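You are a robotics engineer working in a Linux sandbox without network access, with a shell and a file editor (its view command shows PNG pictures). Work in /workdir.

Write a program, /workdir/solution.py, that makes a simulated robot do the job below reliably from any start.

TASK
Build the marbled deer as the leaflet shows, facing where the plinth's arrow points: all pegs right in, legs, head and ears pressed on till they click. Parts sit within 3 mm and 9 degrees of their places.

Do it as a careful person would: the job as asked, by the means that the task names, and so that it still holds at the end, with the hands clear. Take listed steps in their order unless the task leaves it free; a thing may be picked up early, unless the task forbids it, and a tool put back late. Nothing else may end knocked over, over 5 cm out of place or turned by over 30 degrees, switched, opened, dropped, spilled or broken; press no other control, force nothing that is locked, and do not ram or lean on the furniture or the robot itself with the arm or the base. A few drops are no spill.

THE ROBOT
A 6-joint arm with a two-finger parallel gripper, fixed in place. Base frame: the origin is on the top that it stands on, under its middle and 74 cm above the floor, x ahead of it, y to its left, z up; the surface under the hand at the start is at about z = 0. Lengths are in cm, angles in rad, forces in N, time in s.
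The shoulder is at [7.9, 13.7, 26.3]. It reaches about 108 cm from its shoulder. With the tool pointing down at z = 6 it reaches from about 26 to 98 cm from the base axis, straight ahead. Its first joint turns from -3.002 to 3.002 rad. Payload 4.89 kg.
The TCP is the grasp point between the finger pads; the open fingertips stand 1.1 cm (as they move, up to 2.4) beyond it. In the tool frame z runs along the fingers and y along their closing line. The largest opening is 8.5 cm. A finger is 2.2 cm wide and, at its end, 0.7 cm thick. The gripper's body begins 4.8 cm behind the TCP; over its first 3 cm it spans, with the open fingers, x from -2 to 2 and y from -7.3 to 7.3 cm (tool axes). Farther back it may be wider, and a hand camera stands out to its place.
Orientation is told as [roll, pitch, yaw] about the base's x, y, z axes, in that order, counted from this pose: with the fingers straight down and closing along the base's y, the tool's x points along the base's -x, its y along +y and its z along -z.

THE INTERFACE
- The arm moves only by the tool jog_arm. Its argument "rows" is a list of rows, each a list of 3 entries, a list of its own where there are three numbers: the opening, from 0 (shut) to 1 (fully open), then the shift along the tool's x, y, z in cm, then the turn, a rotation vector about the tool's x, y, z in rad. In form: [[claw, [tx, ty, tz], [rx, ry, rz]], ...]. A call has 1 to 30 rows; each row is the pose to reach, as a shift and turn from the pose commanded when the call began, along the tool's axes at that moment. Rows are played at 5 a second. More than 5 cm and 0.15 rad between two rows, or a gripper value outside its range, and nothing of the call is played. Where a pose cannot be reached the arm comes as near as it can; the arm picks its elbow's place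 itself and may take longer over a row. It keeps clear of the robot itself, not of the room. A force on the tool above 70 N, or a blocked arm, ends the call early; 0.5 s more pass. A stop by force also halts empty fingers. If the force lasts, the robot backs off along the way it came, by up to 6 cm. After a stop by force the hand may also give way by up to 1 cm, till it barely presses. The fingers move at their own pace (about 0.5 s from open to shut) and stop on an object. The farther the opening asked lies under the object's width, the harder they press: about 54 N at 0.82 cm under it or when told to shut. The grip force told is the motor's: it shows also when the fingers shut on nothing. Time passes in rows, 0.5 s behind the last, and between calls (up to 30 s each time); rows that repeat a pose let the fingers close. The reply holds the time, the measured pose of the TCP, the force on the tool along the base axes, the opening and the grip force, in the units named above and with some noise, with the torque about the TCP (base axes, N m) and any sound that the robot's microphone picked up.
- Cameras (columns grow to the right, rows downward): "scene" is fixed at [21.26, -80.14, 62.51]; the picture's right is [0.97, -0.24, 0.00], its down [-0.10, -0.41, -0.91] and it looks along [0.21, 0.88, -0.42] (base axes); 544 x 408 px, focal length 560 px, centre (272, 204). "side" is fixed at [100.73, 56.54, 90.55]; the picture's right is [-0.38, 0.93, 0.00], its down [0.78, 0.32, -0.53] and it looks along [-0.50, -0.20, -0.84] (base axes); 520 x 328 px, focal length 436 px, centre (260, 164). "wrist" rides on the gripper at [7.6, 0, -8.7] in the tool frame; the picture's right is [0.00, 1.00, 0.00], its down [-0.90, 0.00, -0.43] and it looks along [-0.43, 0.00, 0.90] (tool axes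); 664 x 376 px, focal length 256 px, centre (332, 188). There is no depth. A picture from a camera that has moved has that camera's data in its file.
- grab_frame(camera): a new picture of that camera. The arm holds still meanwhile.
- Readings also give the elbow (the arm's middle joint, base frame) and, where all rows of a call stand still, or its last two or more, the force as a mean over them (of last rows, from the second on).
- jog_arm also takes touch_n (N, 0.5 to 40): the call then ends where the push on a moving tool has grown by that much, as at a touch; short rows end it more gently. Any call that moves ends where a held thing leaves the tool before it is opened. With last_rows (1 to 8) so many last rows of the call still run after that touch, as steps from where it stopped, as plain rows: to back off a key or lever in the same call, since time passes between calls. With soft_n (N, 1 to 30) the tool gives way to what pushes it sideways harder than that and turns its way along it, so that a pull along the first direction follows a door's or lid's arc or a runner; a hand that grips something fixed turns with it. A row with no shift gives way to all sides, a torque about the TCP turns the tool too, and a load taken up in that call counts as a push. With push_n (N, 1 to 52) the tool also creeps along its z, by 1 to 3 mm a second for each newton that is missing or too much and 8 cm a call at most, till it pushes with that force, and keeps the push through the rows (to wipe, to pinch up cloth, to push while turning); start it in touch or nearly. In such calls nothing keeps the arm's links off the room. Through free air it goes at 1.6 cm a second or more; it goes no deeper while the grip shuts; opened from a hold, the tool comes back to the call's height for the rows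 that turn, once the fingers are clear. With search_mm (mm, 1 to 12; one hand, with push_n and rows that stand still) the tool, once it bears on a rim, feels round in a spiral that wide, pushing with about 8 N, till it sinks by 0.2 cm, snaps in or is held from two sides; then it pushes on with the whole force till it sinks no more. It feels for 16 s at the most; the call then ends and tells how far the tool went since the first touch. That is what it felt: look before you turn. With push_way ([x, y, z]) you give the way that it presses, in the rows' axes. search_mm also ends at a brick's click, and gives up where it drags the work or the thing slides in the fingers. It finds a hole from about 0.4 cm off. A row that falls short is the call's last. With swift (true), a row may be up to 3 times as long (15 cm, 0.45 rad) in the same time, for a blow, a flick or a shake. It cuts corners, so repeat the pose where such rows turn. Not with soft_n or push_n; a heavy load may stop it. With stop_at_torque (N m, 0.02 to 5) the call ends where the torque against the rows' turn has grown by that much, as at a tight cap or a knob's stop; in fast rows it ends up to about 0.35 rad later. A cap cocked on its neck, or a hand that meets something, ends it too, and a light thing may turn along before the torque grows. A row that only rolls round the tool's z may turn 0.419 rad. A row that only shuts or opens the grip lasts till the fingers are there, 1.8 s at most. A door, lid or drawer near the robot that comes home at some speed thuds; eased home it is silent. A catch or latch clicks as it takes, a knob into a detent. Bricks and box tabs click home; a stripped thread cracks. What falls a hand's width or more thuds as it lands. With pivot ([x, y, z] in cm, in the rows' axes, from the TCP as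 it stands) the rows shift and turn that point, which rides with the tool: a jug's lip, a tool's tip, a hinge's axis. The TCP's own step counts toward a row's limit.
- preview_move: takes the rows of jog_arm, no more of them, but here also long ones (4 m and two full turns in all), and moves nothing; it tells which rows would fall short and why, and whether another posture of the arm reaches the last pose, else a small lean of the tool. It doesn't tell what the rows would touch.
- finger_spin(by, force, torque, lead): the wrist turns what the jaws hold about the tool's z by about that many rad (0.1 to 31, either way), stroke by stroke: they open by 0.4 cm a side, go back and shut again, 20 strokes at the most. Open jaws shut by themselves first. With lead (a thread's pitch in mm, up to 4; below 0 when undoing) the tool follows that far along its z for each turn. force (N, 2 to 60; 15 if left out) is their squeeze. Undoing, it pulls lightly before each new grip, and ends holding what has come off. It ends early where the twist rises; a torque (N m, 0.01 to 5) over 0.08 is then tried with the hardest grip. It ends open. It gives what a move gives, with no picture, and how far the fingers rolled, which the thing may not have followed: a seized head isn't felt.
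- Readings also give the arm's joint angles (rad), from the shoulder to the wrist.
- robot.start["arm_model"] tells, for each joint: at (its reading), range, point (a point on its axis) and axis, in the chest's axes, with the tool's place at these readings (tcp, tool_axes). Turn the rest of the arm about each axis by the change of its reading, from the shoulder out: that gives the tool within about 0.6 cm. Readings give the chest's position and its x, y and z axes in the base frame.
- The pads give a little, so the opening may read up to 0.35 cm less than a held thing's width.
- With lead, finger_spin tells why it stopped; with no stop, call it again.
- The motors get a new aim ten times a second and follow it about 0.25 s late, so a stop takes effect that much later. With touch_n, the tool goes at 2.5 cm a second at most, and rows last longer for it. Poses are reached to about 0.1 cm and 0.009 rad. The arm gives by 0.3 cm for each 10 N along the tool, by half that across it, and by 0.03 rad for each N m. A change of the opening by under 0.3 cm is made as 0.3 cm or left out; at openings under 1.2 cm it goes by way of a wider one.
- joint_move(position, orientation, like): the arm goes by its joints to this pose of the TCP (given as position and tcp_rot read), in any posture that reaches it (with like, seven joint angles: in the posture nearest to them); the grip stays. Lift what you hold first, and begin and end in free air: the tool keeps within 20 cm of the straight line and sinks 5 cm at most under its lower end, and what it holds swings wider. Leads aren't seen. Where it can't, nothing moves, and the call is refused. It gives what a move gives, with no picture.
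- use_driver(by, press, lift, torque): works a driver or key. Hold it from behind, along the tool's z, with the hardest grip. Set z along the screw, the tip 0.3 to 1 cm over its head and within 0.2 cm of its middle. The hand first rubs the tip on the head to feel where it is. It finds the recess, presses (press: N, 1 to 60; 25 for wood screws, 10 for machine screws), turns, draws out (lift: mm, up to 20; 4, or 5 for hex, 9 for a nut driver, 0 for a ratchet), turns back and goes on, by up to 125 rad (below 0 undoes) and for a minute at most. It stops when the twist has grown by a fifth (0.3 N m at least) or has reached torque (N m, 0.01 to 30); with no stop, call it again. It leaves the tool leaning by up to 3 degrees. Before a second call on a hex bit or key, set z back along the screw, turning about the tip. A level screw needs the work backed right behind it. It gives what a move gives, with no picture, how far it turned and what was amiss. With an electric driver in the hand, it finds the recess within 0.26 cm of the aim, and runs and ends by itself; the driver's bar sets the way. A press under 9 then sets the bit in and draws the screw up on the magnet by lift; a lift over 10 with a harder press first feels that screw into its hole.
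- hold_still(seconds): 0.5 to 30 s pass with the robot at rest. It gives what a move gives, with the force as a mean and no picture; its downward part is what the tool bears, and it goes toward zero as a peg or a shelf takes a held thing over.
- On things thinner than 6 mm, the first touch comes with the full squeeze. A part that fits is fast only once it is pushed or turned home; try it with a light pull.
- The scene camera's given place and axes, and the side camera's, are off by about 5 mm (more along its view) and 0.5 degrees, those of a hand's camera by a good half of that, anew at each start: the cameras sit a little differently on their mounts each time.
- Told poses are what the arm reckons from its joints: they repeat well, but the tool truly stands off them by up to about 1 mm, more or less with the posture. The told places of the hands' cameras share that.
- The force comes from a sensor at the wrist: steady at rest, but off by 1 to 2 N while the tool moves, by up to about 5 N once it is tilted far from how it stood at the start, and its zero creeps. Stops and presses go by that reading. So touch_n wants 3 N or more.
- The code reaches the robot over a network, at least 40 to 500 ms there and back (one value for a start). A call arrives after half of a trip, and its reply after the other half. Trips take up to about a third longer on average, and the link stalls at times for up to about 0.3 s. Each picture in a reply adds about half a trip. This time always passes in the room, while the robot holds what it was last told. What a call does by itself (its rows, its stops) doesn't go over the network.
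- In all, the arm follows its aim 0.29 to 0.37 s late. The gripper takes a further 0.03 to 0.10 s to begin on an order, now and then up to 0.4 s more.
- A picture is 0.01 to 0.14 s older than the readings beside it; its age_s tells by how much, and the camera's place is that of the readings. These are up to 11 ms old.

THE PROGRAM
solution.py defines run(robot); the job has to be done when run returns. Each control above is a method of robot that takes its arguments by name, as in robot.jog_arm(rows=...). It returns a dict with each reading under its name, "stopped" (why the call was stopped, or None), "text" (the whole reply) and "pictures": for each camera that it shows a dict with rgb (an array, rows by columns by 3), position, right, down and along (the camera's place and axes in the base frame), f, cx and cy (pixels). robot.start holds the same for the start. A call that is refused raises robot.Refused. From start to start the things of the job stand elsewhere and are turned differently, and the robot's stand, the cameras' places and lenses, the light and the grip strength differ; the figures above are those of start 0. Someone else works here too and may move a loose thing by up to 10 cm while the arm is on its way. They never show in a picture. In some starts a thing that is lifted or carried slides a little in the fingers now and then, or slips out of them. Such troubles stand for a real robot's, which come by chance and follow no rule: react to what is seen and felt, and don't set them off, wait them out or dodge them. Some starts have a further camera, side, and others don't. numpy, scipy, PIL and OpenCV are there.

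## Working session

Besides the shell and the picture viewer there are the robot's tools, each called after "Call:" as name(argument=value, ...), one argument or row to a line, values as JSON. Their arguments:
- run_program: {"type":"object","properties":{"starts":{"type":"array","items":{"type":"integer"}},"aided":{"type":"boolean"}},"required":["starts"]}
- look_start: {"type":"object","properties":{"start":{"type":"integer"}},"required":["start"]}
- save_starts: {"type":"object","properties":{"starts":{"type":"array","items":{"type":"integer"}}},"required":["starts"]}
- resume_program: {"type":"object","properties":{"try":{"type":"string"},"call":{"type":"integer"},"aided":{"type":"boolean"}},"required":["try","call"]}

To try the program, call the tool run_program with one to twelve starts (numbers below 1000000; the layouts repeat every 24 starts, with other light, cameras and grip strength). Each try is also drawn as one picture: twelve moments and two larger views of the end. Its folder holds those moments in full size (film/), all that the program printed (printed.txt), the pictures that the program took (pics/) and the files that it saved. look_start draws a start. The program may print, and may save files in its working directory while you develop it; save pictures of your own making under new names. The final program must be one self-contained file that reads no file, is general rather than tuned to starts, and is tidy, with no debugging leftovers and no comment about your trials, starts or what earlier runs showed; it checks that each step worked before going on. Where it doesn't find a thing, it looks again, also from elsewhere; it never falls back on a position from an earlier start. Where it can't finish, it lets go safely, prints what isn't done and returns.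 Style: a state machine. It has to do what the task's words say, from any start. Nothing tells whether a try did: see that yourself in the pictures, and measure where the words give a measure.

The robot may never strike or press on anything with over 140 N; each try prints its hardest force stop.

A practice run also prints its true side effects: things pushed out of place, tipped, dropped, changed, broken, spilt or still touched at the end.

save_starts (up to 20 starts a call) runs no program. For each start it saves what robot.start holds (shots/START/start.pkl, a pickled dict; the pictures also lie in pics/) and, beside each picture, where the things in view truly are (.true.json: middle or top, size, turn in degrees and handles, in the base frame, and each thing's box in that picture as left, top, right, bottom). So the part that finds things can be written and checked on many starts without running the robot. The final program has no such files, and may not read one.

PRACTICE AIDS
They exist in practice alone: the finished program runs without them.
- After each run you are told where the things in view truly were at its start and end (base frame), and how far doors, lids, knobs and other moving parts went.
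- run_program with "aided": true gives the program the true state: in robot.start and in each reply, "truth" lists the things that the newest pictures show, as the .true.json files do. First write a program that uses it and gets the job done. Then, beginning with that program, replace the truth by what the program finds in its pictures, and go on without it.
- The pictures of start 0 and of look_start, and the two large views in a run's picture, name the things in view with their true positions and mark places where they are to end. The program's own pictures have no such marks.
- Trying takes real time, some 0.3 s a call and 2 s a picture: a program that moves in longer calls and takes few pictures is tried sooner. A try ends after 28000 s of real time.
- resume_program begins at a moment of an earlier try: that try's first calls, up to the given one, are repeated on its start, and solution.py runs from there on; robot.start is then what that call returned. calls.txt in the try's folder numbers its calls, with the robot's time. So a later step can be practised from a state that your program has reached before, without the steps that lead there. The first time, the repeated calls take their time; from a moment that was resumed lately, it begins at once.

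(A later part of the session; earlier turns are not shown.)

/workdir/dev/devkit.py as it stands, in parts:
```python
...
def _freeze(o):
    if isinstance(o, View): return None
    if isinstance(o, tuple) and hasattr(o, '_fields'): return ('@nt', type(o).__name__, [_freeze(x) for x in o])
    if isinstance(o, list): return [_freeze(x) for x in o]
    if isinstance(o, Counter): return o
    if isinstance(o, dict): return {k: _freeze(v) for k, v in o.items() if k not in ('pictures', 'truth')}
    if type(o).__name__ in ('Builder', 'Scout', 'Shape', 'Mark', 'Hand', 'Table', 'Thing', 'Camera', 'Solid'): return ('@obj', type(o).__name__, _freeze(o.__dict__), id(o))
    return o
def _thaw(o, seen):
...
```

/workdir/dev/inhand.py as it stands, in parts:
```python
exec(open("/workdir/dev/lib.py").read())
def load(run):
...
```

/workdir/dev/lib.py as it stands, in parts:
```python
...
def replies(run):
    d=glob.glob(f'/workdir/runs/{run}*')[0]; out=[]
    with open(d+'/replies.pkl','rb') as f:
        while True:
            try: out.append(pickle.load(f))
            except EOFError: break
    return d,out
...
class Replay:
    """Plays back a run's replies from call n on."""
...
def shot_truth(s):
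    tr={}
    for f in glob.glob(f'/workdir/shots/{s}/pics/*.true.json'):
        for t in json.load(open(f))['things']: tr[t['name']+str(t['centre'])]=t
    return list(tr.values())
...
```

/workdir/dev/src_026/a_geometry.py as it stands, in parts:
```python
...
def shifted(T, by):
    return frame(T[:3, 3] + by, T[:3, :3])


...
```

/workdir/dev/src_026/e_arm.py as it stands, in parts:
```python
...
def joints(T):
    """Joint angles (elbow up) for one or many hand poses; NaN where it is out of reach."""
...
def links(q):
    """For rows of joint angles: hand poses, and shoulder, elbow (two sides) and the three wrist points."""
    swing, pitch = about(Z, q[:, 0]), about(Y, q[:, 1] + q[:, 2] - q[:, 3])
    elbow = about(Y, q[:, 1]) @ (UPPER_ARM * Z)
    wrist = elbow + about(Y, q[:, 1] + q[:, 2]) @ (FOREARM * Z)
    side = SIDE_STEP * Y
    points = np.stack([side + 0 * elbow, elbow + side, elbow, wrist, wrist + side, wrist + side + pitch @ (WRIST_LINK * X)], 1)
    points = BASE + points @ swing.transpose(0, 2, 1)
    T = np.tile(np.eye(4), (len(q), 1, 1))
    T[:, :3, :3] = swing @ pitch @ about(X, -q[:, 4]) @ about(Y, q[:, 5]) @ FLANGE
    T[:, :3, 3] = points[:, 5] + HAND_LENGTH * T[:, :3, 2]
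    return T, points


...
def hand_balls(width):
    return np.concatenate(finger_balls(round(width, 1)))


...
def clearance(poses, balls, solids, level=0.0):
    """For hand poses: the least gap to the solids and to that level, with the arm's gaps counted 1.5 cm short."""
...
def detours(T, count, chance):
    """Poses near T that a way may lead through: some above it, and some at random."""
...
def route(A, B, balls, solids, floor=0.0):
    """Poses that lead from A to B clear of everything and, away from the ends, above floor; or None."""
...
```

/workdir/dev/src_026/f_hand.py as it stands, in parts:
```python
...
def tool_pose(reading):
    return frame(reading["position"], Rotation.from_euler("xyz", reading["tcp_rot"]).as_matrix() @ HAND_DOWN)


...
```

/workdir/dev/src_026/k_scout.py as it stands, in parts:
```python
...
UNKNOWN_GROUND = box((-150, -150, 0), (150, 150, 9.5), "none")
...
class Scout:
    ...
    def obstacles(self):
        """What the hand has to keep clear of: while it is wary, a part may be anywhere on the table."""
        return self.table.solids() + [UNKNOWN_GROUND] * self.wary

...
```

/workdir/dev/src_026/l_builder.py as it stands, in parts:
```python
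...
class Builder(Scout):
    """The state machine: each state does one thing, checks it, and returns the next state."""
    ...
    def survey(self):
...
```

```bash
cd /workdir; cat dev/lib.py | head -80; cat dev/brief.py; cat dev/ed.py; ls runs/026_start133 | head -20; head -40 runs/026_start133/log.txt | cut -c1-200
```

```text
import glob,pickle,sys,os,inspect,time
import types
for f in ['head']+sorted(os.path.basename(x)[:-3] for x in glob.glob('/workdir/dev/src/?_*.py')):
    p=f'/workdir/dev/src/{f}.py'; exec(compile(open(p).read(),p,'exec'))
np.set_printoptions(precision=3,suppress=True,linewidth=170)
def grid(ims,n):
    h=max(i.shape[0] for i in ims);w=max(i.shape[1] for i in ims);r=(len(ims)+n-1)//n
    o=np.zeros((r*h,n*w,3),np.uint8)
    for k,i in enumerate(ims): o[k//n*h:k//n*h+i.shape[0],k%n*w:k%n*w+i.shape[1]]=i
    return o
def draw(view,shape,T,screens=(),size=300,label='',half=None):
    e=outline(shape,T,view,screens,1.5); o,w=find_edges(view,e,1.)
    P=view.project(carry(T,shape.points)); P=np.clip(P,0,view.size); c=(P.min(0)+P.max(0))/2; h=half or max(np.ptp(P,axis=0).max()/2+8,20); k=size/(2*h)
    M=np.array([[-k,0,size/2+k*c[0]],[0,-k,size/2+k*c[1]]])
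    im=cv2.warpAffine(np.clip(view.rgb*view.grey,0,255).astype(np.uint8)[:,:,::-1].copy(),M,(size,size),flags=cv2.INTER_CUBIC)
    for p,oo,ww in zip(e.pixels@M[:,:2].T+M[:,2],o,w):
        col=(0,255,0) if abs(oo)<.7 and ww>.15 else (0,0,255)
        cv2.circle(im,tuple((p*8).round().astype(int)),5,col,-1,cv2.LINE_AA,3)
    cv2.putText(im,label,(3,12),0,.42,(0,255,255),1)
    return im
exec(compile(open('/workdir/dev/devkit.py').read(),'/workdir/dev/devkit.py','exec'))
def log(*a): print(*[round(float(x),3) if isinstance(x,(float,np.floating)) else x for x in a])
def replies(run):
    d=glob.glob(f'/workdir/runs/{run}*')[0]; out=[]
    with open(d+'/replies.pkl','rb') as f:
        while True:
            try: out.append(pickle.load(f))
            except EOFError: break
    return d,out
thaw=lambda p:_thaw(pickle.load(open(p,'rb')),{})
class Replay:
    """Plays back a run's replies from call n on."""
    class Refused(Exception): pass
    def __init__(s,run,n=0):
        s.d,R=replies(run); s.R={r[0]:r for r in R}; s.n=n; _STATE['n']=n
        s.start=s.full(min(s.R)) if min(s.R)==0 else None
    def full(s,n):
        r=dict(s.R[n][3]); k=n-min(s.R)
        r['pictures']={c:dict(p,rgb=cv2.imdecode(p['rgb'],1)) for c,p in r['pictures'].items()}
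        return r
    def __getattr__(s,name):
        def call(**kw):
            s.n+=1; _STATE['n']=s.n
            if s.n not in s.R or s.R[s.n][1]!=name: raise EOFError(f'replay diverges at {s.n}: {name}')
            return s.full(s.n)
        return call
def resumed(run,label):
    d=glob.glob(f'/workdir/runs/{run}*')[0]; f=sorted(glob.glob(f'{d}/k*{label}*.pkl'))[0]
    b=thaw(f); b.hand.robot=Replay(run,int(os.path.basename(f)[1:5])); return b
os.makedirs('/tmp/rp',exist_ok=True); os.chdir('/tmp/rp')
import json
def shot_truth(s):
    tr={}
    for f in glob.glob(f'/workdir/shots/{s}/pics/*.true.json'):
        for t in json.load(open(f))['things']: tr[t['name']+str(t['centre'])]=t
    return list(tr.values())
def run_views(run):
    """all pictures of a run as (n, camera name, View), and the truth"""
    rp=Replay(run); hand=Hand(rp); out=[]; tr={}; reading=rp.start
    for n in sorted(rp.R):
        r=rp.full(n)
        for t in r.get('truth',[]): tr[t['name']+str(np.round(t['centre']))]=t
        if 'position' in r: reading=r
        for c,p in r['pictures'].items():
            if c=='wrist':
                H=camera_pose(p)@inverse(hand.camera.told); v=View(p,H,hand.camera,[s.moved(H) for s in finger_screens(min(reading['width'],8.5))]+arm_screens(H)[:-1])
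            else: v=View(p,camera_pose(p),Camera(np.eye(4)),arm_screens(tool_pose(reading)))
            v.hand=tool_pose(reading); out.append((n,c,v))
    return out,list(tr.values())
def bgr(v): return np.clip(v.rgb*v.grey,0,255).astype(np.uint8)[:,:,::-1].copy()
def survey_data(run,upto=100):
    """wrist views (calibrated), kept scout, truth"""
    d=glob.glob(f'/workdir/runs/{run}*')[0]; b=thaw(sorted(glob.glob(d+'/k*survey*.pkl'))[0]); rp=Replay(run); V=[]; w=8.5
    for n in sorted(rp.R):
        if n>upto: break
        r=rp.R[n][3]; w=min(r.get('width',w),8.5)
        if 'wrist' in r['pictures'] and n>6:
            p=rp.full(n)['pictures']['wrist']; H=camera_pose(p)@inverse(b.hand.camera.told)
            v=View(p,H,b.hand.camera,[s.moved(H) for s in finger_screens(w)]+arm_screens(H)[:-1]); v.n=n; V.append(v)
    return V,b,pickle.load(open(d+'/truth.pkl','rb'))
"""brief.py RUNGLOB : one compact account per run"""
import sys,glob,re
for d in sorted(glob.glob(f'/workdir/runs/{sys.argv[1]}*')):
    out=[]; probes=0
    def flush():
        global probes
        if probes: out.append(f'probes×{probes}'); probes=0
    for l in open(d+'/log.txt'):
        m=re.match(r'\[(\d+)\] (.*)',l)
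        if not m: continue
        n,t=m.groups()
        if t.startswith('probe'): probes+=1
        elif t.startswith('====='): flush(); out.append('| '+''.join(w[0] if i==0 and w in('left','right') else w for i,w in enumerate(t.split()[1:-1]))+'@'+n)
        elif t.startswith('TROUBLE'): flush(); out.append(f'[{n} {t[8:110]}]')
        elif t.startswith('nudge'): out.append(f'nudge@{n}')
        elif t.startswith('stopover'): out.append('stop?')
        elif t.startswith('SLID'): out.append('slid')
        elif t.startswith('gone'): out.append(t)
        elif t.startswith('END'): flush(); out.append('| '+t)
        elif t.startswith('   !') and 'snap' not in t and 'click' not in t and not t.startswith("   !  ['stops"): out.append(f'<{n} {t[4:90].strip()}>')
    print(d.split('/')[-1],' '.join(out))
def sub(f,a,b,n=1):
    import glob
    p=glob.glob(f'/workdir/dev/src/{f}_*.py')[0]; s=open(p).read(); assert s.count(a)>=1,(f,a); assert n==0 or s.count(a)==n,(f,a,s.count(a)); open(p,'w').write(s.replace(a,b))
def swap(f,name,new):
    """replaces a def (or method) by name"""
    import glob,re
    p=glob.glob(f'/workdir/dev/src/{f}_*.py')[0]; L=open(p).read().split('\n')
    i=[k for k,l in enumerate(L) if re.match(rf'\s*def {name}\(',l)]; assert len(i)==1,(name,i); i=i[0]
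    ind=len(L[i])-len(L[i].lstrip()); j=i+1
    while j<len(L) and (not L[j].strip() or len(L[j])-len(L[j].lstrip())>ind): j+=1
    while not L[j-1].strip(): j-=1
    L[i:j]=new.strip('\n').split('\n') if new.strip() else []; open(p,'w').write('\n'.join(L))
calls.log
calls.txt
film
film.png
log.txt
pics
printed.txt
replies.pkl
s0048_calib.jpg
solution.py
[5] pads 0.801 [ 0.201  0.343  0.246 -0.002  0.002  0.002]
[17] disc [46.  41.   1.2] 2.447
[28] plinth 0.575 [45.699 41.62   0.212] leaflet 0.761 2.21
[34] leaflet 0.682 3.751 wall 0.356 [16.318 -0.1  ]
[48] camera [ 0.201  0.332  0.32  -0.001  0.006  0.002] plinth 0.957 [45.563 41.668  0.013]
[48] spot wood [64. 50.  2.] [('block', 0.82, 1.0), ('block', 0.55, 1.0)]
[48] spot pink [35. 30.  4.] [('body', 0.87, 1.0), ('body', 0.87, 1.0)]
[54] spot pink [24. 19.  4.] [('head', 0.91, 1.0), ('head', 0.87, 1.0)]
[54] spot teal [12. 29.  1.] [('collar', 0.9, 1.0), ('collar', 0.91, -1.0)]
[57] spot gold [66. 56.  4.] [('antler', 0.79, 1.0), ('antler', 0.78, 1.0)]
[60] spot gold [71. 66.  1.] [('antler', 0.08, -0.0), ('antler', 0.08, 0.4)]
[60] spot gold [73. 52.  3.] [('antler', 0.23, -0.1), ('antler', 0.22, -0.0)]
[60] no way False
[60] no way False
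[60] no way False
[60] no way False
[60] no way False
[60] no way False
[60] no way False
[65] no way False
[65] no way False
[65] no way False
[65] no way False
[65] no way False
[68] spot gold [-7. 29.  1.] [('antler', 0.09, -0.0), ('antler', 0.07, 0.1)]
[68] no way False
[68] no way False
[68] no way False
[68] no way False
[68] no way False
[68] no way False
[68] no way False
[68] no way False
[68] spot blue [43. 26.  2.] [('leg', 0.89, -0.1), ('leg', 0.61, -0.1)]
[68] spot blue [53. 62.  1.] [('left ear', 0.94, 0.1), ('right ear', 0.63, -0.2)]
[68] spot blue [57. 29.  3.] [('arm', 0.84, 1.0), ('arm', 0.64, 1.0)]
[68] no way False
[68] no way False
[68] no way False
[68] no way False
```

```bash
cd /workdir; cat dev/src/i_*.py; cat dev/devkit.py
```

```text
# ---------------------------------------------------------------- finding things from afar

def find_dark_disc(views):
    """The place within reach at which the views most agree on a dark disc of the plinth's size, and their vote."""
    steps = np.arange(-100.0, 101)
    grid = np.stack(np.meshgrid(steps, steps, [1.2]), -1)[:, :, 0]
    radius = np.hypot(*np.meshgrid(*[np.arange(-11, 12)] * 2))
    kernels = [mask / mask.sum() for mask in (radius < 5.5, (radius > 8) & (radius < 11))]
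    votes = 0
    for view in views:
        shown = view.shows(grid).astype(float)
        dark = likeness(view.sample(view.project(grid)), "black") * shown
        (disc, disc_shown), (around, around_shown) = ([cv2.filter2D(image, -1, kernel) for image in (dark, shown)] for kernel in kernels)
        votes = votes + disc - (0.35 + around / np.maximum(around_shown, 0.2)) * disc_shown
    return grid[np.unravel_index(votes.argmax(), votes.shape)], votes.max()


def open_pixels(view, screens):
    """Which pixels show neither the robot nor the screens."""
    coarse = np.stack(np.meshgrid(*[np.arange(1.5, n, 4) for n in view.size]), -1)
    hit = first_hit(view.screens + list(screens), view.pose[:3, 3], view.rays(coarse.reshape(-1, 2)), 0.15)
    free = cv2.erode(np.isinf(hit).reshape(coarse.shape[:2]).astype(np.uint8), np.ones((3, 3), np.uint8))
    return cv2.resize(free, tuple(view.size.tolist()), interpolation=cv2.INTER_NEAREST) > 0


def find_board(views, origins, slope, size, reach, screens=()):
    """A patterned board, as the plane on which the views show the same pattern: its frame and their vote.

    The planes tried stand on the x axes of the origins and lean toward y; the board may lie reach along that axis.
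    """
    across, up = np.arange(-reach - size[0] // 2, reach + size[0] // 2 + 1), np.arange(2, size[1])
    from_cell = np.array([[1, 0, across[0]], [0, slope, slope * up[0]], [0, 1, up[0]], [0, 0, 1]])
    layers = []
    for view in views:
        pattern = cv2.GaussianBlur(np.log(view.rgb[..., 1] + 0.15), (0, 0), 2)
        lens = np.array([[view.f, 0, view.centre[0]], [0, view.f, view.centre[1]], [0, 0, 1]]) @ inverse(view.pose)[:3]
        layers.append((np.dstack([pattern * 0 + 1, pattern]) * open_pixels(view, screens)[..., None], lens, view.pose[:3, 3]))
    cells = np.stack(np.meshgrid(range(len(across)), range(len(up)), [1]), -1)[:, :, 0]
    best = (None, -np.inf)
    for origin in origins:
        total, own, count = np.zeros((3, len(up), len(across)), np.float32)
        for image, lens, eye in layers:
            if unit(carry(inverse(origin), eye)) @ unit([0, -1, slope]) < 0.15:
                continue
            to_pixel = lens @ origin @ from_cell
            flat = cv2.warpPerspective(image.astype(np.float32), to_pixel, total.shape[::-1], flags=cv2.INTER_LINEAR | cv2.WARP_INVERSE_MAP)
            flat *= ((flat[..., 0] > 0.99) & (cells @ to_pixel[2] > 1))[..., None]
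            soft = cv2.GaussianBlur(flat, (0, 0), 2)
            detail = flat[..., 1] - flat[..., 0] * soft[..., 1] / (soft[..., 0] + 1e-4)
            detail /= np.sqrt(cv2.blur(detail ** 2, (7, 7)) + 0.04 ** 2)
            total, own, count = total + detail, own + detail ** 2, count + flat[..., 0]
        votes = np.convolve(((total ** 2 - own) / np.maximum(count, 2)).mean(0), np.ones(size[0] + 1) / size[0], "valid")
        if votes.max() > best[1]:
            best = (origin @ frame(X * (votes.argmax() - reach)), votes.max())
    return best


def planes_round(T, yaws, offsets):
    return [T @ frame(axes=Z * yaw) @ frame(Y * offset) for yaw in yaws for offset in offsets]


def find_leaflet(views, plinth):
    """The leaflet's pose, and how well the views bear it out."""
    rough = planes_round(frame(plinth * [1, 1, 0]), np.arange(0, 2 * np.pi, 0.08), np.arange(6, 36, 1.5))
    foot, _ = find_board(views, rough, 0.58, (42, 25), 24)
    foot, vote = find_board(views, planes_round(foot, np.linspace(-0.08, 0.08, 9), np.linspace(-1.5, 1.5, 7)), 0.58, (42, 25), 10)
    fits = [fit(SHAPES["leaflet"], foot @ frame((x, 9.84, 0)), views, [3, 3, 0.1, 0.003, 0.003, 0.03], WIDE, spacing=4) for x in (-4, 0, 4)]
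    return max(fits, key=lambda result: result.score), vote


def find_wall(views, leaflet):
    """The frame of the painted wall behind the leaflet, and the views' vote."""
    planes = planes_round(leaflet, np.arange(-0.25, 0.25, 0.025), np.arange(8, 45, 1.2))
    return find_board(views, planes, 0.0, (120, 45), 0, SHAPES["leaflet"].moved(leaflet).solids)


# For each main colour: the heights at which it is looked for, the least half width of such a thing, and how far it spreads.
SIGNS = {"wood": ((2.0,), 2.0, 14), "pink": ((3.5, 5.5), 1.5, 5), "teal": ((0.5, 2.2), 1.2, 4), "gold": ((0.6, 2.5, 4.5, 6.3), 0.3, 2.2),
         "blue": ((0.9, 2.2, 3.7), 0.5, 3), "white": ((1.3, 3.0), 0.5, 2.5)}


def colour_map(view, colour):
    like = likeness(view.rgb, colour)
    if colour == "white":
        light = np.clip(view.rgb.mean(-1) * 100, 0, 255).astype(np.uint8)
        like = like * ramp(light / (cv2.medianBlur(light, 91) + 1.0), 1.04, 1.16)
    return like.astype(np.float32)


def find_spots(views, colour, ground, screens):
    """Places over the ground at which several views show a colour that is not the screens', surest first."""
    heights, half, extent = SIGNS[colour]
    points = ground[None] + np.array(heights)[:, None, None] * Z
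    votes, weights = np.zeros((2,) + points.shape[:2])
    for view in views:
        eye, pixels = view.pose[:3, 3], view.project(points)
        shown = view.inside(pixels) & ((points - eye) @ view.pose[:3, 2] > 1)
        column, row = np.round(pixels[shown]).astype(int).T
        like = cv2.GaussianBlur(colour_map(view, colour), (0, 0), 0.6 * half * view.f / max(eye[2], 20))
        weight = open_pixels(view, screens)[row, column] * np.minimum(40 / np.linalg.norm(points[shown] - eye, axis=1), 1.2) ** 2
        votes[shown] += weight * like[row, column]
        weights[shown] += weight
    points, votes, spots = points.reshape(-1, 3), (votes / (weights + 0.6)).ravel(), []
    while votes.max() > 0.3:
        peak = place = points[votes.argmax()]
        strong = (votes > 0.6 * votes.max()) & (np.linalg.norm((points - peak)[:, :2], axis=1) < 2 * extent)
        for _ in range(4):
            near = strong & (np.linalg.norm((points - place)[:, :2], axis=1) < extent)
            place = np.average(points[near], 0, votes[near] ** 3)
        spots.append((place, votes.max()))
        votes[np.minimum(*[np.linalg.norm((points - centre)[:, :2], axis=1) for centre in (peak, place)]) < extent] = 0
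    return spots
# ---- development only
import pickle as _pickle, time as _time, os as _os, traceback as _tb, sys as _sys
np.set_printoptions(precision=3, suppress=True, linewidth=200)
_STATE = dict(n=0, t0=_time.time(), snaps=0)
def log(*a):
    with open("log.txt", "a") as f:
        print(f"[{_STATE['n']}]", *[round(float(x), 3) if isinstance(x, (float, np.floating)) else x for x in a], file=f)
def _draw(view, shape, T, screens=(), size=280):
    e = outline(shape, T, view, screens, 1.5); o, w = find_edges(view, e, 1.)
    P = np.clip(view.project(carry(T, shape.points)), 0, view.size); c = (P.min(0) + P.max(0)) / 2; h = max(np.ptp(P, axis=0).max() / 2 + 10, 25); k = size / (2 * h)
    M = np.array([[-k, 0, size / 2 + k * c[0]], [0, -k, size / 2 + k * c[1]]])
    im = cv2.warpAffine(np.clip(view.rgb * view.grey, 0, 255).astype(np.uint8)[:, :, ::-1].copy(), M, (size, size), flags=cv2.INTER_CUBIC)
    for p, oo, ww in zip(e.pixels @ M[:, :2].T + M[:, 2], o, w):
        cv2.circle(im, tuple((p * 8).round().astype(int)), 5, (0, 255, 0) if abs(oo) < .7 and ww > .15 else (0, 0, 255), -1, cv2.LINE_AA, 3)
    return im
def snap(label, items):
    if not items: return
    im = np.hstack([_draw(*i) for i in items])
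    cv2.putText(im, f"{_STATE['n']} {label}", (3, 14), 0, .5, (0, 255, 255), 1)
    _STATE['snaps'] += 1
    cv2.imwrite(f"s{_STATE['n']:04d}_{label}.jpg", im, [1, 90])
def _slim(r):
    r = dict(r); r['pictures'] = {k: dict(p, rgb=cv2.imencode('.png', np.asarray(p['rgb']))[1]) for k, p in r.get('pictures', {}).items()}
    return r
class _Recorder:
    def __init__(s, robot):
        s.robot, s.start, s.Refused = robot, robot.start, robot.Refused
        s.f = open("replies.pkl", "wb"); _pickle.dump((_STATE['n'], 'start', {}, _slim(robot.start)), s.f)
    def __getattr__(s, name):
        def call(**kw):
            r = getattr(s.robot, name)(**kw); _STATE['n'] += 1
            _pickle.dump((_STATE['n'], name, kw, _slim(r)), s.f); s.f.flush()
            if name not in ('grab_frame', 'preview_move'):
                known = ('stopped in', 'time_s', 'position', 'tcp_rot', 'force', 'mean force', 'torque', 'width', 'finger_force', 'joint', 'elbow', 'chest')
                extra = [l for l in r['text'].split('\n') if not l.startswith(known)]
                opts = {k: (np.round(v, 2).tolist()) for k, v in kw.items() if k != 'rows'}
                with open("calls.log", "a") as f:
                    print(f"[{_STATE['n']}] t={r.get('time_s')} {name} {len(kw.get('rows', []))} {opts or ''} p={r.get('position')} F={r.get('mean force', r.get('force'))} M={r.get('torque')} w={r.get('width')} g={r.get('finger_force')} {(r['stopped'] or '')[:60]} {extra or ''}", file=f)
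                if extra or r['stopped'] and not opts: log('   !', (r['stopped'] or '')[:80], extra)
            if name == 'preview_move' and 'fall short' in r['text']: log('   preview', r['text'][r['text'].index('('):][:90])
            return r
        return call
def keep(builder, label):
    robot, builder.hand.robot = builder.hand.robot, None
    try: _pickle.dump(_freeze(builder), open(f"k{_STATE['n']:04d}_{label.replace(' ', '_')}.pkl", "wb"))
    finally: builder.hand.robot = robot
def _freeze(o):
    if isinstance(o, View): return None
    if isinstance(o, tuple) and hasattr(o, '_fields'): return ('@nt', type(o).__name__, [_freeze(x) for x in o])
    if isinstance(o, list): return [_freeze(x) for x in o]
    if isinstance(o, Counter): return o
    if isinstance(o, dict): return {k: _freeze(v) for k, v in o.items() if k not in ('pictures', 'truth')}
    if type(o).__name__ in ('Builder', 'Scout', 'Shape', 'Mark', 'Hand', 'Table', 'Thing', 'Camera', 'Solid'): return ('@obj', type(o).__name__, _freeze(o.__dict__), id(o))
    return o
def _thaw(o, seen):
    if isinstance(o, tuple) and o and isinstance(o[0], str) and o[0] == '@nt': return globals()[o[1]](*[_thaw(x, seen) for x in o[2]])
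    if isinstance(o, tuple) and o and isinstance(o[0], str) and o[0] == '@obj':
        if o[3] not in seen:
            x = seen[o[3]] = object.__new__(globals()[o[1]]); x.__dict__.update(_thaw(o[2], seen))
        return seen[o[3]]
    if isinstance(o, list): return [_thaw(x, seen) for x in o]
    if isinstance(o, Counter): return o
    if isinstance(o, dict): return {k: _thaw(v, seen) for k, v in o.items()}
    return o
def truth_things(truth):
    out = []
    for t in truth:
        kind = {'collar': 'collar', 'ear': 'left ear'}.get(t['name'].split()[-1], t['name'].split()[-1])
        if kind not in SHAPES: continue
        R = turn(Z * np.radians(t['yaw'])); sh = SHAPES[kind]
        if t['tilt'] > 20: R = R @ turn(X * np.pi / 2)
        T = frame(np.array(t['centre']) - R @ sh.middle, R)
        if kind == 'leaflet': T = frame(np.array(t['centre']) * [1, 1, 0], R)
        if t['tilt'] == 0 and kind != 'antler': T[2, 3] = 0
        out.append(Thing(kind, T))
    return out
```

```bash
cd /workdir; cat > /tmp/a.py <<'E'
exec(open('/workdir/dev/lib.py').read())
d,R=replies('026_start133')
for r in R:
    if 58<=r[0]<=75:
        print(r[0],r[1],len(r[2].get('rows',[])), r[3].get('position'), r[3].get('tcp_rot'), r[3].get('joint angles'), (r[3]['text'][:200].replace('\n',' ') if r[1]=='preview_move' or r[3].get('stopped') or 'reach' in r[3]['text'] else ''))
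        if 'position' in r[3]:
            T=tool_pose(r[3]); print('    model',joints(T), clearance(T,hand_balls(8.5),[]))
E
OMP_NUM_THREADS=1 python3 /tmp/a.py; grep -v "no way" runs/026_start133/log.txt | sed -n 18,50p | cut -c1-220
```

```text
58 preview_move 8 None None None every row is in reach
59 jog_arm 7 [65.34, 68.9, 13.03] [0.004, -0.25, -0.529] [0.775, 1.23, 0.0, 0.461, 1.761, 1.81, 1.295] 
    model [0.776 1.23  0.462 1.763 1.811 1.296] [4.]
60 grab_frame 0 None None None 
61 preview_move 30 None None None every row is in reach
62 jog_arm 17 [41.48, 58.09, 25.3] [-0.232, 0.18, 0.934] [0.909, 0.607, 0.0, 1.248, 1.681, 1.806, -0.026] 
    model [ 0.909  0.607  1.249  1.682  1.807 -0.026] [4.]
63 jog_arm 17 [23.09, 41.87, 37.74] [0.373, 0.291, 2.482] [1.009, 0.14, 0.0, 1.56, 1.29, 1.803, -1.368] 
    model [ 1.009  0.14   1.561  1.289  1.803 -1.369] [4.]
64 jog_arm 20 [7.3, 29.86, 15.12] [0.0, -0.503, 3.14] [0.737, -0.164, 0.0, 2.534, 1.983, 1.241, -2.47] 
    model [ 0.736 -0.163  2.535  1.985  1.24  -2.469] [3.288]
65 grab_frame 0 None None None 
66 preview_move 6 None None None every row is in reach
67 jog_arm 5 [-1.51, 31.35, 13.0] [0.0, -0.249, -2.88] [1.204, -0.099, 0.0, 2.567, 2.32, 1.37, -2.213] 
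    model [ 1.205 -0.1    2.568  2.321  1.37  -2.213] [2.346]
68 grab_frame 0 None None None 
69 jog_arm 16 [-1.47, 31.39, 19.76] [-0.004, -0.251, -2.88] [1.201, -0.286, 0.0, 2.464, 2.032, 1.367, -2.218] time_s: 177.0 position: [-1.47, 31.39, 19.76] tcp_rot: [-0.004, -0.251, -2.88] force: [-0.4, 1.2, -0.6] torque: [-0.14, -0.03, 0.05] width: 8.51 finger_force: 0.0 joint angles: [1.201, -0.286, 0.0, 2.
    model [ 1.201 -0.287  2.466  2.032  1.367 -2.217] [-4.87]
70 jog_arm 13 [-1.45, 31.38, 19.87] [-0.004, -0.251, -2.88] [1.201, -0.288, 0.0, 2.463, 2.026, 1.367, -2.218] time_s: 178.0 position: [-1.45, 31.38, 19.87] tcp_rot: [-0.004, -0.251, -2.88] force: [-0.3, 1.0, 0.2] torque: [-0.11, -0.05, 0.04] width: 8.51 finger_force: 0.0 joint angles: [1.201, -0.288, 0.0, 2.4
    model [ 1.2   -0.29   2.464  2.027  1.367 -2.217] [-4.962]
71 jog_arm 13 [-1.44, 31.38, 19.97] [-0.004, -0.251, -2.88] [1.201, -0.291, 0.0, 2.461, 2.023, 1.367, -2.218] time_s: 178.9 position: [-1.44, 31.38, 19.97] tcp_rot: [-0.004, -0.251, -2.88] force: [0.1, 0.8, 0.1] torque: [-0.1, 0.0, 0.04] width: 8.51 finger_force: 0.1 joint angles: [1.201, -0.291, 0.0, 2.461, 
    model [ 1.2   -0.292  2.462  2.023  1.367 -2.218] [-5.038]
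72 jog_arm 13 [-1.44, 31.37, 20.14] [-0.004, -0.251, -2.88] [1.201, -0.295, 0.0, 2.459, 2.016, 1.367, -2.218] time_s: 179.9 position: [-1.44, 31.37, 20.14] tcp_rot: [-0.004, -0.251, -2.88] force: [0.5, 0.5, 0.4] torque: [-0.06, 0.04, 0.02] width: 8.51 finger_force: 0.0 joint angles: [1.201, -0.295, 0.0, 2.459
    model [ 1.2   -0.296  2.459  2.017  1.367 -2.218] [-5.184]
73 jog_arm 13 [-1.44, 31.37, 20.14] [-0.004, -0.251, -2.88] [1.201, -0.293, 0.0, 2.459, 2.016, 1.367, -2.218] time_s: 180.9 position: [-1.44, 31.37, 20.14] tcp_rot: [-0.004, -0.251, -2.88] force: [0.1, 0.5, 0.3] torque: [-0.06, -0.01, 0.03] width: 8.51 finger_force: 0.1 joint angles: [1.201, -0.293, 0.0, 2.45
    model [ 1.2   -0.296  2.459  2.017  1.367 -2.218] [-5.184]
74 jog_arm 13 [-1.44, 31.38, 20.14] [-0.004, -0.251, -2.88] [1.201, -0.293, 0.0, 2.459, 2.016, 1.367, -2.218] time_s: 181.8 position: [-1.44, 31.38, 20.14] tcp_rot: [-0.004, -0.251, -2.88] force: [0.6, 0.6, 0.6] torque: [-0.07, 0.05, 0.02] width: 8.51 finger_force: 0.1 joint angles: [1.201, -0.293, 0.0, 2.459
    model [ 1.2   -0.295  2.459  2.017  1.367 -2.218] [-5.173]
75 jog_arm 1 [-1.44, 31.38, 20.14] [-0.004, -0.251, -2.88] [1.201, -0.293, 0.0, 2.459, 2.016, 1.367, -2.218] time_s: 182.8 position: [-1.44, 31.38, 20.14] tcp_rot: [-0.004, -0.251, -2.88] force: [0.3, 0.5, 0.4] torque: [-0.06, 0.01, 0.03] width: 8.51 finger_force: 0.2 joint angles: [1.201, -0.293, 0.0, 2.459
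    model [ 1.2   -0.295  2.459  2.017  1.367 -2.218] [-5.173]
[68] spot blue [64. 77.  2.] [('arm', 0.85, 1.0), ('arm', 0.6, 1.0)]
[68] spot blue [60. 58.  1.] [('right ear', 0.21, -0.6), ('left ear', 0.21, -0.2)]
[68] spot blue [ 7. 34.  1.] [('right ear', 0.17, 0.1), ('left ear', 0.16, -0.4)]
[68] spot blue [-1. 24.  1.] [('left ear', 0.13, 0.6), ('right ear', 0.13, 0.6)]
[68] spot blue [ 2. 22.  1.] [('right ear', 0.15, 0.6), ('left ear', 0.12, -0.5)]
[68] spot white [51. 54.  2.] [('tail', 0.82, 1.0), ('tail', 0.83, -1.0)]
[68] spot white [46. 26.  3.] [('muzzle', 0.0, 1.0), ('tail', 0.05, -0.0)]
[68] spot white [63. 54.  2.] [('tail', 0.49, -0.8), ('tail', 0.24, -0.6)]
[68] spot white [16. 18.  2.] [('muzzle', 0.05, 1.0), ('tail', 0.04, 1.0)]
[68] spot white [59. 51.  2.] [('muzzle', 0.09, 1.0), ('tail', 0.13, -0.6)]
[68] spot white [42. 34.  2.] [('tail', 0.12, 1.0), ('tail', 0.11, 1.0)]
[68] spot white [ 4. 44.  2.] [('tail', 0.51, -0.8), ('tail', 0.48, -0.2)]
[68] search [46. 42.  1.] ['antler', 'leg', 'muzzle']
[68] search [38. 30.  1.] ['antler', 'leg', 'muzzle']
[68] search [58. 50.  1.] ['antler', 'leg', 'muzzle']
[68] search [58. 30.  1.] ['antler', 'leg', 'muzzle']
[68] search [74. 38.  1.] ['antler', 'leg', 'muzzle']
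[68] search [42. 70.  1.] ['antler', 'leg', 'muzzle']
[68] search [70. 58.  1.] ['antler', 'leg', 'muzzle']
[68] search [26. 18.  1.] ['antler', 'leg', 'muzzle']
[68] search [58. 74.  1.] ['antler', 'leg', 'muzzle']
[68] search [10. 38.  1.] ['antler', 'leg', 'muzzle']
[68] search [30. 78.  1.] ['antler', 'leg', 'muzzle']
[68] search [82. 26.  1.] ['antler', 'leg', 'muzzle']
[68] search [82. 66.  1.] ['antler', 'leg', 'muzzle']
[68] search [90. 42.  1.] ['antler', 'leg', 'muzzle']
[68] search [46. 86.  1.] ['antler', 'leg', 'muzzle']
[68] search [26.  2.  1.] ['antler', 'leg', 'muzzle']
[68] search [82.  6.  1.] ['antler', 'leg', 'muzzle']
[68] search [ 54. -10.   1.] ['antler', 'leg', 'muzzle']
[68] search [98. 30.  1.] ['antler', 'leg', 'muzzle']
[68] search [94. 14.  1.] ['antler', 'leg', 'muzzle']
[69]    !  ["out of reach, approached as far as the arm can: row 4 (row 4: the arm would meet the robot's body; short by 1.2 cm and 0.0 rad)"]
```

```bash
cd /workdir; cat > /tmp/b.py <<'E'
exec(open('/workdir/dev/lib.py').read())
d,R=replies('026_start129')
for r in R:
    if 545<=r[0]<=562:
        print(r[0],r[1],len(r[2].get('rows',[])), r[3].get('position'), r[3].get('tcp_rot'), r[3].get('joint angles'), (r[3]['text'][:200].replace('\n',' ') if r[1]=='preview_move' or r[3].get('stopped') or 'reach' in r[3]['text'] else ''))
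        if 'position' in r[3]:
            T=tool_pose(r[3]); print('    model',joints(T), clearance(T,hand_balls(8.5),[]))
E
OMP_NUM_THREADS=1 python3 /tmp/b.py; grep -A25 -m1 "^\[54[0-9]\]" runs/026_start129/log.txt | cut -c1-220
```

```text
545 jog_arm 1 [9.88, 91.22, 6.3] [-0.009, 0.099, -0.536] [1.354, 1.299, 0.0, 0.469, 1.791, 1.475, 1.892] 
    model [1.355 1.298 0.467 1.788 1.474 1.892] [4.]
546 jog_arm 14 [9.33, 91.31, 2.89] [-0.007, 0.099, -0.536] [1.361, 1.337, 0.0, 0.475, 1.838, 1.475, 1.899] 
    model [1.361 1.338 0.476 1.838 1.475 1.898] [1.628]
547 jog_arm 11 [9.28, 91.33, 2.37] [-0.007, 0.098, -0.536] [1.361, 1.346, 0.0, 0.473, 1.843, 1.477, 1.899] 
    model [1.362 1.345 0.473 1.843 1.476 1.899] [1.109]
548 jog_arm 1 [9.29, 91.36, 2.55] [-0.009, 0.1, -0.536] [1.361, 1.344, 0.0, 0.471, 1.84, 1.475, 1.899] 
    model [1.362 1.346 0.467 1.836 1.473 1.898] [1.278]
549 jog_arm 7 [9.29, 91.36, 2.56] [-0.009, 0.1, -0.536] [1.361, 1.344, 0.0, 0.471, 1.838, 1.475, 1.899] 
    model [1.362 1.346 0.467 1.836 1.473 1.898] [1.288]
550 jog_arm 2 [9.29, 91.36, 2.56] [-0.009, 0.1, -0.536] [1.361, 1.344, 0.0, 0.471, 1.838, 1.475, 1.899] 
    model [1.362 1.346 0.467 1.836 1.473 1.898] [1.288]
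551 jog_arm 7 [9.27, 91.34, 5.59] [-0.009, 0.1, -0.536] [1.361, 1.309, 0.0, 0.466, 1.798, 1.475, 1.899] 
    model [1.362 1.309 0.463 1.796 1.473 1.898] [4.]
552 grab_frame 0 None None None 
553 preview_move 30 None None None every row is in reach
554 jog_arm 29 [23.86, 60.79, 23.97] [-0.351, 0.944, 0.568] [1.052, 1.061, 0.0, 0.545, 0.62, 1.52, 0.278] 
    model [1.052 1.062 0.543 0.619 1.521 0.277] [4.]
555 jog_arm 14 [24.78, 58.35, 24.62] [-0.142, 1.088, 0.794] [1.016, 1.066, 0.0, 0.562, 0.536, 1.515, 0.103] time_s: 1231.2 position: [24.78, 58.35, 24.62] tcp_rot: [-0.142, 1.088, 0.794] force: [0.0, 0.2, -4.2] torque: [-0.36, 0.36, -0.05] width: 1.05 finger_force: 0.0 joint angles: [1.016, 1.066, 0.0, 0.56
    model [1.017 1.066 0.561 0.535 1.515 0.103] [4.]
556 jog_arm 6 [24.8, 58.33, 24.61] [-0.142, 1.088, 0.794] [1.016, 1.066, 0.0, 0.562, 0.534, 1.517, 0.103] 
    model [1.016 1.066 0.562 0.536 1.516 0.103] [4.]
557 jog_arm 2 [24.8, 58.33, 24.61] [-0.142, 1.088, 0.794] [1.016, 1.066, 0.0, 0.562, 0.534, 1.517, 0.103] 
    model [1.016 1.066 0.562 0.536 1.516 0.103] [4.]
558 jog_arm 7 [26.5, 60.7, 26.23] [-0.141, 1.088, 0.796] [1.014, 1.307, 0.0, 0.037, 0.251, 1.518, 0.101] time_s: 1236.9 position: [26.5, 60.7, 26.23] tcp_rot: [-0.141, 1.088, 0.796] force: [-0.3, 0.1, -4.1] torque: [-0.34, 0.31, -0.03] width: 2.85 finger_force: 0.1 joint angles: [1.014, 1.307, 0.0, 0.037
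    model [1.014 1.307 0.036 0.251 1.518 0.101] [-99.]
559 jog_arm 1 [26.49, 60.7, 26.21] [-0.141, 1.087, 0.794] [1.014, 1.307, 0.0, 0.037, 0.251, 1.518, 0.101] time_s: 1238.0 position: [26.49, 60.7, 26.21] tcp_rot: [-0.141, 1.087, 0.794] force: [-0.4, 0.2, -3.9] torque: [-0.33, 0.3, -0.02] width: 2.85 finger_force: 0.0 joint angles: [1.014, 1.307, 0.0, 0.037
    model [1.014 1.292 0.067 0.268 1.517 0.102] [-99.]
560 jog_arm 1 [26.54, 60.71, 26.26] [-0.139, 1.085, 0.796] [1.014, 1.314, 0.0, 0.019, 0.244, 1.518, 0.101] time_s: 1239.2 position: [26.54, 60.71, 26.26] tcp_rot: [-0.139, 1.085, 0.796] force: [-0.3, -0.3, -3.9] torque: [-0.29, 0.31, -0.06] width: 2.85 finger_force: 0.1 joint angles: [1.014, 1.314, 0.0, 0.
    model [1.013 1.294 0.062 0.266 1.517 0.101] [-99.]
561 jog_arm 1 [26.62, 60.76, 26.34] [-0.138, 1.082, 0.796] [1.012, 1.312, 0.0, 0.019, 0.244, 1.518, 0.101] time_s: 1240.3 position: [26.62, 60.76, 26.34] tcp_rot: [-0.138, 1.082, 0.796] force: [-0.2, -0.2, -4.0] torque: [-0.3, 0.31, -0.06] width: 2.85 finger_force: 0.1 joint angles: [1.012, 1.312, 0.0, 0.0
    model [1.013   nan   nan   nan 1.517 0.101] [-99.]
562 jog_arm 1 [26.61, 60.75, 26.33] [-0.138, 1.082, 0.796] [1.012, 1.312, 0.0, 0.019, 0.244, 1.518, 0.101] time_s: 1241.4 position: [26.61, 60.75, 26.33] tcp_rot: [-0.138, 1.082, 0.796] force: [-0.7, 0.1, -3.6] torque: [-0.29, 0.25, 0.01] width: 2.85 finger_force: 0.0 joint angles: [1.012, 1.312, 0.0, 0.01
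    model [1.013 1.308 0.029 0.251 1.517 0.101] [-99.]
[540] inspect left ear 0.934 [-0.21  0.97  0.09  0.56] [('right ear', 0.7, -0.2)]
[540]    next to block 0.873 180.0 [-0.    0.05 -0.02 -0.   -0.   -0.  ]
[540] stopover 5.759 6.52 [-0.21  0.97  0.09  0.7 ]
[542] grasp 5.8 width 2.058 line [-0.7 -0.2  0.6] along [ 0.3 -1.  -0. ] lean 0.101
[543] before grip 0.945 101.0 [-0.036 -0.001 -0.031]
[547] touched down -0.098
[550] gripped -0.108
[552] in hand 0.973 0.962 -0.005 [ 0.    0.02  0.    0.    0.   -0.05] [-0.    0.02  0.01  0.   -0.   -0.05]
[555]    ! stopped in row 3: the held thing left the tool; the commanded pose is now the me ['heard: thud']
[555] TROUBLE aim the part slipped out of the fingers
[558]    !  ['out of reach, approached as far as the arm can: row 7 (row 7: joint 3 at its end (1 is at the shoulder); short by 0.6 cm and 0.0 rad)']
[558] TROUBLE recover a move was cut short: out of reach
[558] no way False
[558] no way False
[558] no way False
[558] no way False
[558] no way False
[558] no way False
[558] no way False
[558] no way False
[558] no way False
[558] no way False
[558] no way False
[558] no way False
[559]    !  ['out of reach, approached as far as the arm can: row 1 (row 1: joint 3 at its end (1 is at the shoulder); short by 2.0 cm and 0.0 rad)']
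[559] TROUBLE recover a move was cut short: out of reach
```

```bash
cd /workdir; ls shots | tr '\n' ' '; cat > /tmp/c.py <<'E'
exec(open('/workdir/dev/lib.py').read())
for s in sorted(int(x) for x in os.listdir('/workdir/shots')):
    st=pickle.load(open(f'/workdir/shots/{s}/start.pkl','rb')); T=tool_pose(st); tr=shot_truth(s)
    pl=[t for t in tr if 'plinth' in t['name']]; lf=[t for t in tr if 'leaflet' in t['name']]
    up=[shifted(T,Z*h) for h in np.linspace(0,45-T[2,3],8)]
    print(s,T[:3,3].round(0),np.round(st['tcp_rot'],2),joints(T).round(2),'gap',clearance(up,hand_balls(8.5),[]).min().round(1),'plinth',pl and np.round(pl[0]['centre'][:2]),'leaflet',lf and (np.round(lf[0]['centre'][:2]),lf[0]['yaw']))
E
OMP_NUM_THREADS=1 python3 /tmp/c.py
```

```text
0 1 10 11 12 13 14 15 16 17 18 19 2 20 21 22 23 24 25 26 27 3 4 5 6 7 8 9 0 [56.  7. 25.] [0. 0. 0.] [-0.14  0.1   1.97  2.07  1.57 -0.14] gap 4.0 plinth [49. 28.] leaflet []
1 [37. 40. 31.] [ 0. -0. -0.] [0.63 0.04 1.88 1.92 1.57 0.63] gap 4.0 plinth [22. 62.] leaflet []
2 [-3. 46. 26.] [ 0.  0. -0.] [1.48 0.01 2.06 2.07 1.57 1.48] gap -1.6 plinth [ 6. 55.] leaflet (array([-22.,  46.]), 93.0)
3 [47. 26. 26.] [0. 0. 0.] [0.29 0.06 2.   2.06 1.57 0.29] gap 4.0 plinth [18. 55.] leaflet []
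4 [-4. 60. 28.] [0. 0. 0.] [1.51 0.31 1.65 1.96 1.57 1.51] gap 4.0 plinth [18. 56.] leaflet (array([-13.,  48.]), 83.0)
5 [  6. -59.  35.] [0. 0. 0.] [-1.8   0.22  1.58  1.8   1.57 -1.8 ] gap 2.5 plinth [ 38. -49.] leaflet []
6 [33. 40. 28.] [0. 0. 0.] [0.69 0.02 1.99 2.01 1.57 0.69] gap 4.0 plinth [43. 34.] leaflet (array([20., 52.]), 52.0)
7 [27. 50. 31.] [0. 0. 0.] [0.93 0.14 1.77 1.91 1.57 0.93] gap 4.0 plinth [14. 61.] leaflet []
8 [36. 34. 26.] [0. 0. 0.] [ 0.55 -0.03  2.1   2.07  1.57  0.55] gap 3.3 plinth [50. 35.] leaflet (array([26., 54.]), 51.0)
9 [60. 29. 34.] [0. 0. 0.] [0.26 0.28 1.53 1.81 1.57 0.26] gap 4.0 plinth [24. 50.] leaflet []
10 [39. 29. 26.] [0. 0. 0.] [ 0.41 -0.08  2.14  2.06  1.57  0.41] gap 1.2 plinth [18. 56.] leaflet []
11 [ 1. 39. 29.] [0. 0. 0.] [ 1.34 -0.23  2.19  1.96  1.57  1.34] gap -7.6 plinth [49. 36.] leaflet (array([24., 57.]), 45.0)
12 [13. 52. 32.] [-0.  0.  0.] [1.18 0.09 1.81 1.9  1.57 1.18] gap 4.0 plinth [41. 39.] leaflet (array([32., 62.]), 44.0)
13 [37. 39. 34.] [0. 0. 0.] [0.63 0.01 1.83 1.84 1.57 0.63] gap 4.0 plinth [46. 42.] leaflet (array([23., 55.]), 49.0)
14 [ 59. -18.  25.] [-0.  0.  0.] [-0.57  0.24  1.83  2.07  1.57 -0.57] gap 4.0 plinth [ 57. -18.] leaflet (array([62., 12.]), 0.0)
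15 [ 2. 57. 35.] [0. 0. 0.] [1.4  0.17 1.64 1.81 1.57 1.4 ] gap 4.0 plinth [18. 56.] leaflet (array([-14.,  60.]), 100.0)
16 [ 42. -23.  32.] [ 0. -0.  0.] [-0.88 -0.16  2.04  1.88  1.57 -0.88] gap 4.0 plinth [ 38. -38.] leaflet (array([ 52., -12.]), -38.0)
17 [ 28. -38.  35.] [0. 0. 0.] [-1.35 -0.15  1.97  1.81  1.57 -1.35] gap 4.0 plinth [ 38. -46.] leaflet (array([ 55., -22.]), -36.0)
18 [38. 20. 35.] [ 0. -0.  0.] [ 0.2  -0.31  2.08  1.78  1.57  0.2 ] gap 0.8 plinth [47. 35.] leaflet []
19 [39. 19. 30.] [0. 0. 0.] [ 0.15 -0.27  2.17  1.89  1.57  0.15] gap 1.5 plinth [60. -3.] leaflet (array([54., 23.]), 0.0)
20 [-12.  55.  35.] [ 0.  0. -0.] [1.66 0.19 1.61 1.8  1.57 1.66] gap 3.0 plinth [19. 61.] leaflet (array([-9., 65.]), 94.0)
21 [26. 50. 30.] [ 0.  0. -0.] [0.94 0.13 1.82 1.95 1.57 0.95] gap 4.0 plinth [14. 62.] leaflet (array([-5., 60.]), 90.0)
22 [50. 19. 31.] [0. 0. 0.] [ 0.11 -0.02  1.95  1.93  1.57  0.11] gap 4.0 plinth [ 53. -12.] leaflet (array([74.,  3.]), -45.0)
23 [59. 33. 35.] [0. 0. 0.] [0.34 0.3  1.47 1.77 1.57 0.34] gap 4.0 plinth [15. 59.] leaflet []
24 [13. 45. 30.] [ 0.  0. -0.] [ 1.12 -0.08  2.02  1.94  1.57  1.12] gap 1.8 plinth [49. 28.] leaflet (array([28., 56.]), 47.0)
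25 [30. 32. 29.] [ 0. -0. -0.] [ 0.59 -0.21  2.17  1.95  1.57  0.59] gap -1.4 plinth [22. 62.] leaflet []
26 [13. 44. 29.] [0. 0. 0.] [ 1.1  -0.08  2.06  1.97  1.57  1.1 ] gap 1.6 plinth [ 6. 55.] leaflet (array([-22.,  46.]), 93.0)
27 [55. 31. 25.] [ 0. -0. -0.] [0.33 0.28 1.78 2.06 1.57 0.33] gap 4.0 plinth [18. 55.] leaflet []
```

```bash
cd /workdir; cat > /tmp/a.py <<'E'
exec(open('/workdir/dev/lib.py').read())
def snap(*a): pass
class Stop(BaseException): pass
rp=Replay('026_start133'); b=Builder(rp)
orig=b.travel
def tr(T,*a,**k):
    if rp.n>=68:
        b.hand.robot=None; pickle.dump((_freeze(b),T),open('/tmp/s133.pkl','wb')); raise Stop
    return orig(T,*a,**k)
b.travel=tr
try: b.survey()
except Stop: print('saved')
E
sed -i 's/b.hand.robot=None; pickle/b.hand.robot=None; del b.travel; pickle/' /tmp/a.py; time OMP_NUM_THREADS=1 python3 /tmp/a.py | tail -3
cat > /tmp/b.py <<'E'
exec(open('/workdir/dev/lib.py').read())
f,T=pickle.load(open('/tmp/s133.pkl','rb')); b=_thaw(f,{})
A=b.hand.aim; balls=hand_balls(8.5)
print(A[:3,3],T[:3,3],joints(T))
print('stand',clearance(A,balls,[]),'wall',clearance(A,balls,b.table.walls),'leaflet',clearance(A,balls,b.table.leaflet.solids),'ground',clearance(A,balls,[UNKNOWN_GROUND]),'all',clearance([A,T],balls,b.obstacles()))
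t=time.time(); r=route(A,T,balls,b.obstacles(),12.5); print(r is None,time.time()-t)
q=joints(A)
for j in range(6):
    for s in (-.15,.15):
        d=q.copy(); d[j]+=s; P=links(d[None])[0][0]; print(j,s,P[:3,3],clearance(P,balls,b.obstacles()))
ch=np.random.default_rng(0); N=detours(A,25,ch); print(clearance(N,balls,b.obstacles()).round(1))
E
OMP_NUM_THREADS=1 python3 /tmp/b.py
```

```text
no way False
spot gold [-7. 29.  1.] [('antler', 0.09, -0.0), ('antler', 0.07, 0.1)]
saved
[-1.506 31.384 13.003] [45.923 -5.349 13.642] [-0.472  0.088  2.387  2.474  1.571 -2.829]
stand [2.393] wall [2.393] leaflet [2.175] ground [2.146] all [2.146 3.014]
True 0.25232577323913574
0 -0.15 [ 3.269 32.153 13.003] [2.146]
0 0.15 [-6.111 29.909 13.003] [0.289]
1 -0.15 [-0.901 32.96  17.129] [-3.464]
1 0.15 [-2.324 29.249  9.175] [-2.327]
2 -0.15 [ 1.345 38.817 18.229] [0.329]
2 0.15 [-4.604 23.304  9.025] [-2.477]
3 -0.15 [-2.865 27.838 12.331] [0.829]
3 0.15 [-0.197 34.795 14.235] [2.021]
4 -0.15 [-4.71  32.77  13.982] [2.393]
4 0.15 [ 1.829 30.032 12.55 ] [1.366]
5 -0.15 [-1.506 31.384 13.003] [1.575]
5 0.15 [-1.506 31.384 13.003] [1.968]
[ -0.7  -3.6  -0.1  -3.3  -6.5  -9.2 -10.9 -11.4  -0.8  -3.5  -6.3  -3.6  -8.7  -3.6  -8.7  -3.7  -0.2  -0.6   0.6   0.2  -3.4 -99.  -10.6  -4.5 -99.  -10.2   1.3  -1.8 -14.1  -8.1  -5.1  -0.3   1.4
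   1.8  -6.2  -7.7  -6.1 -99.  -99.   -4.7 -99. ]
real	0m44.099s
user	0m43.215s
sys	0m0.207s
```

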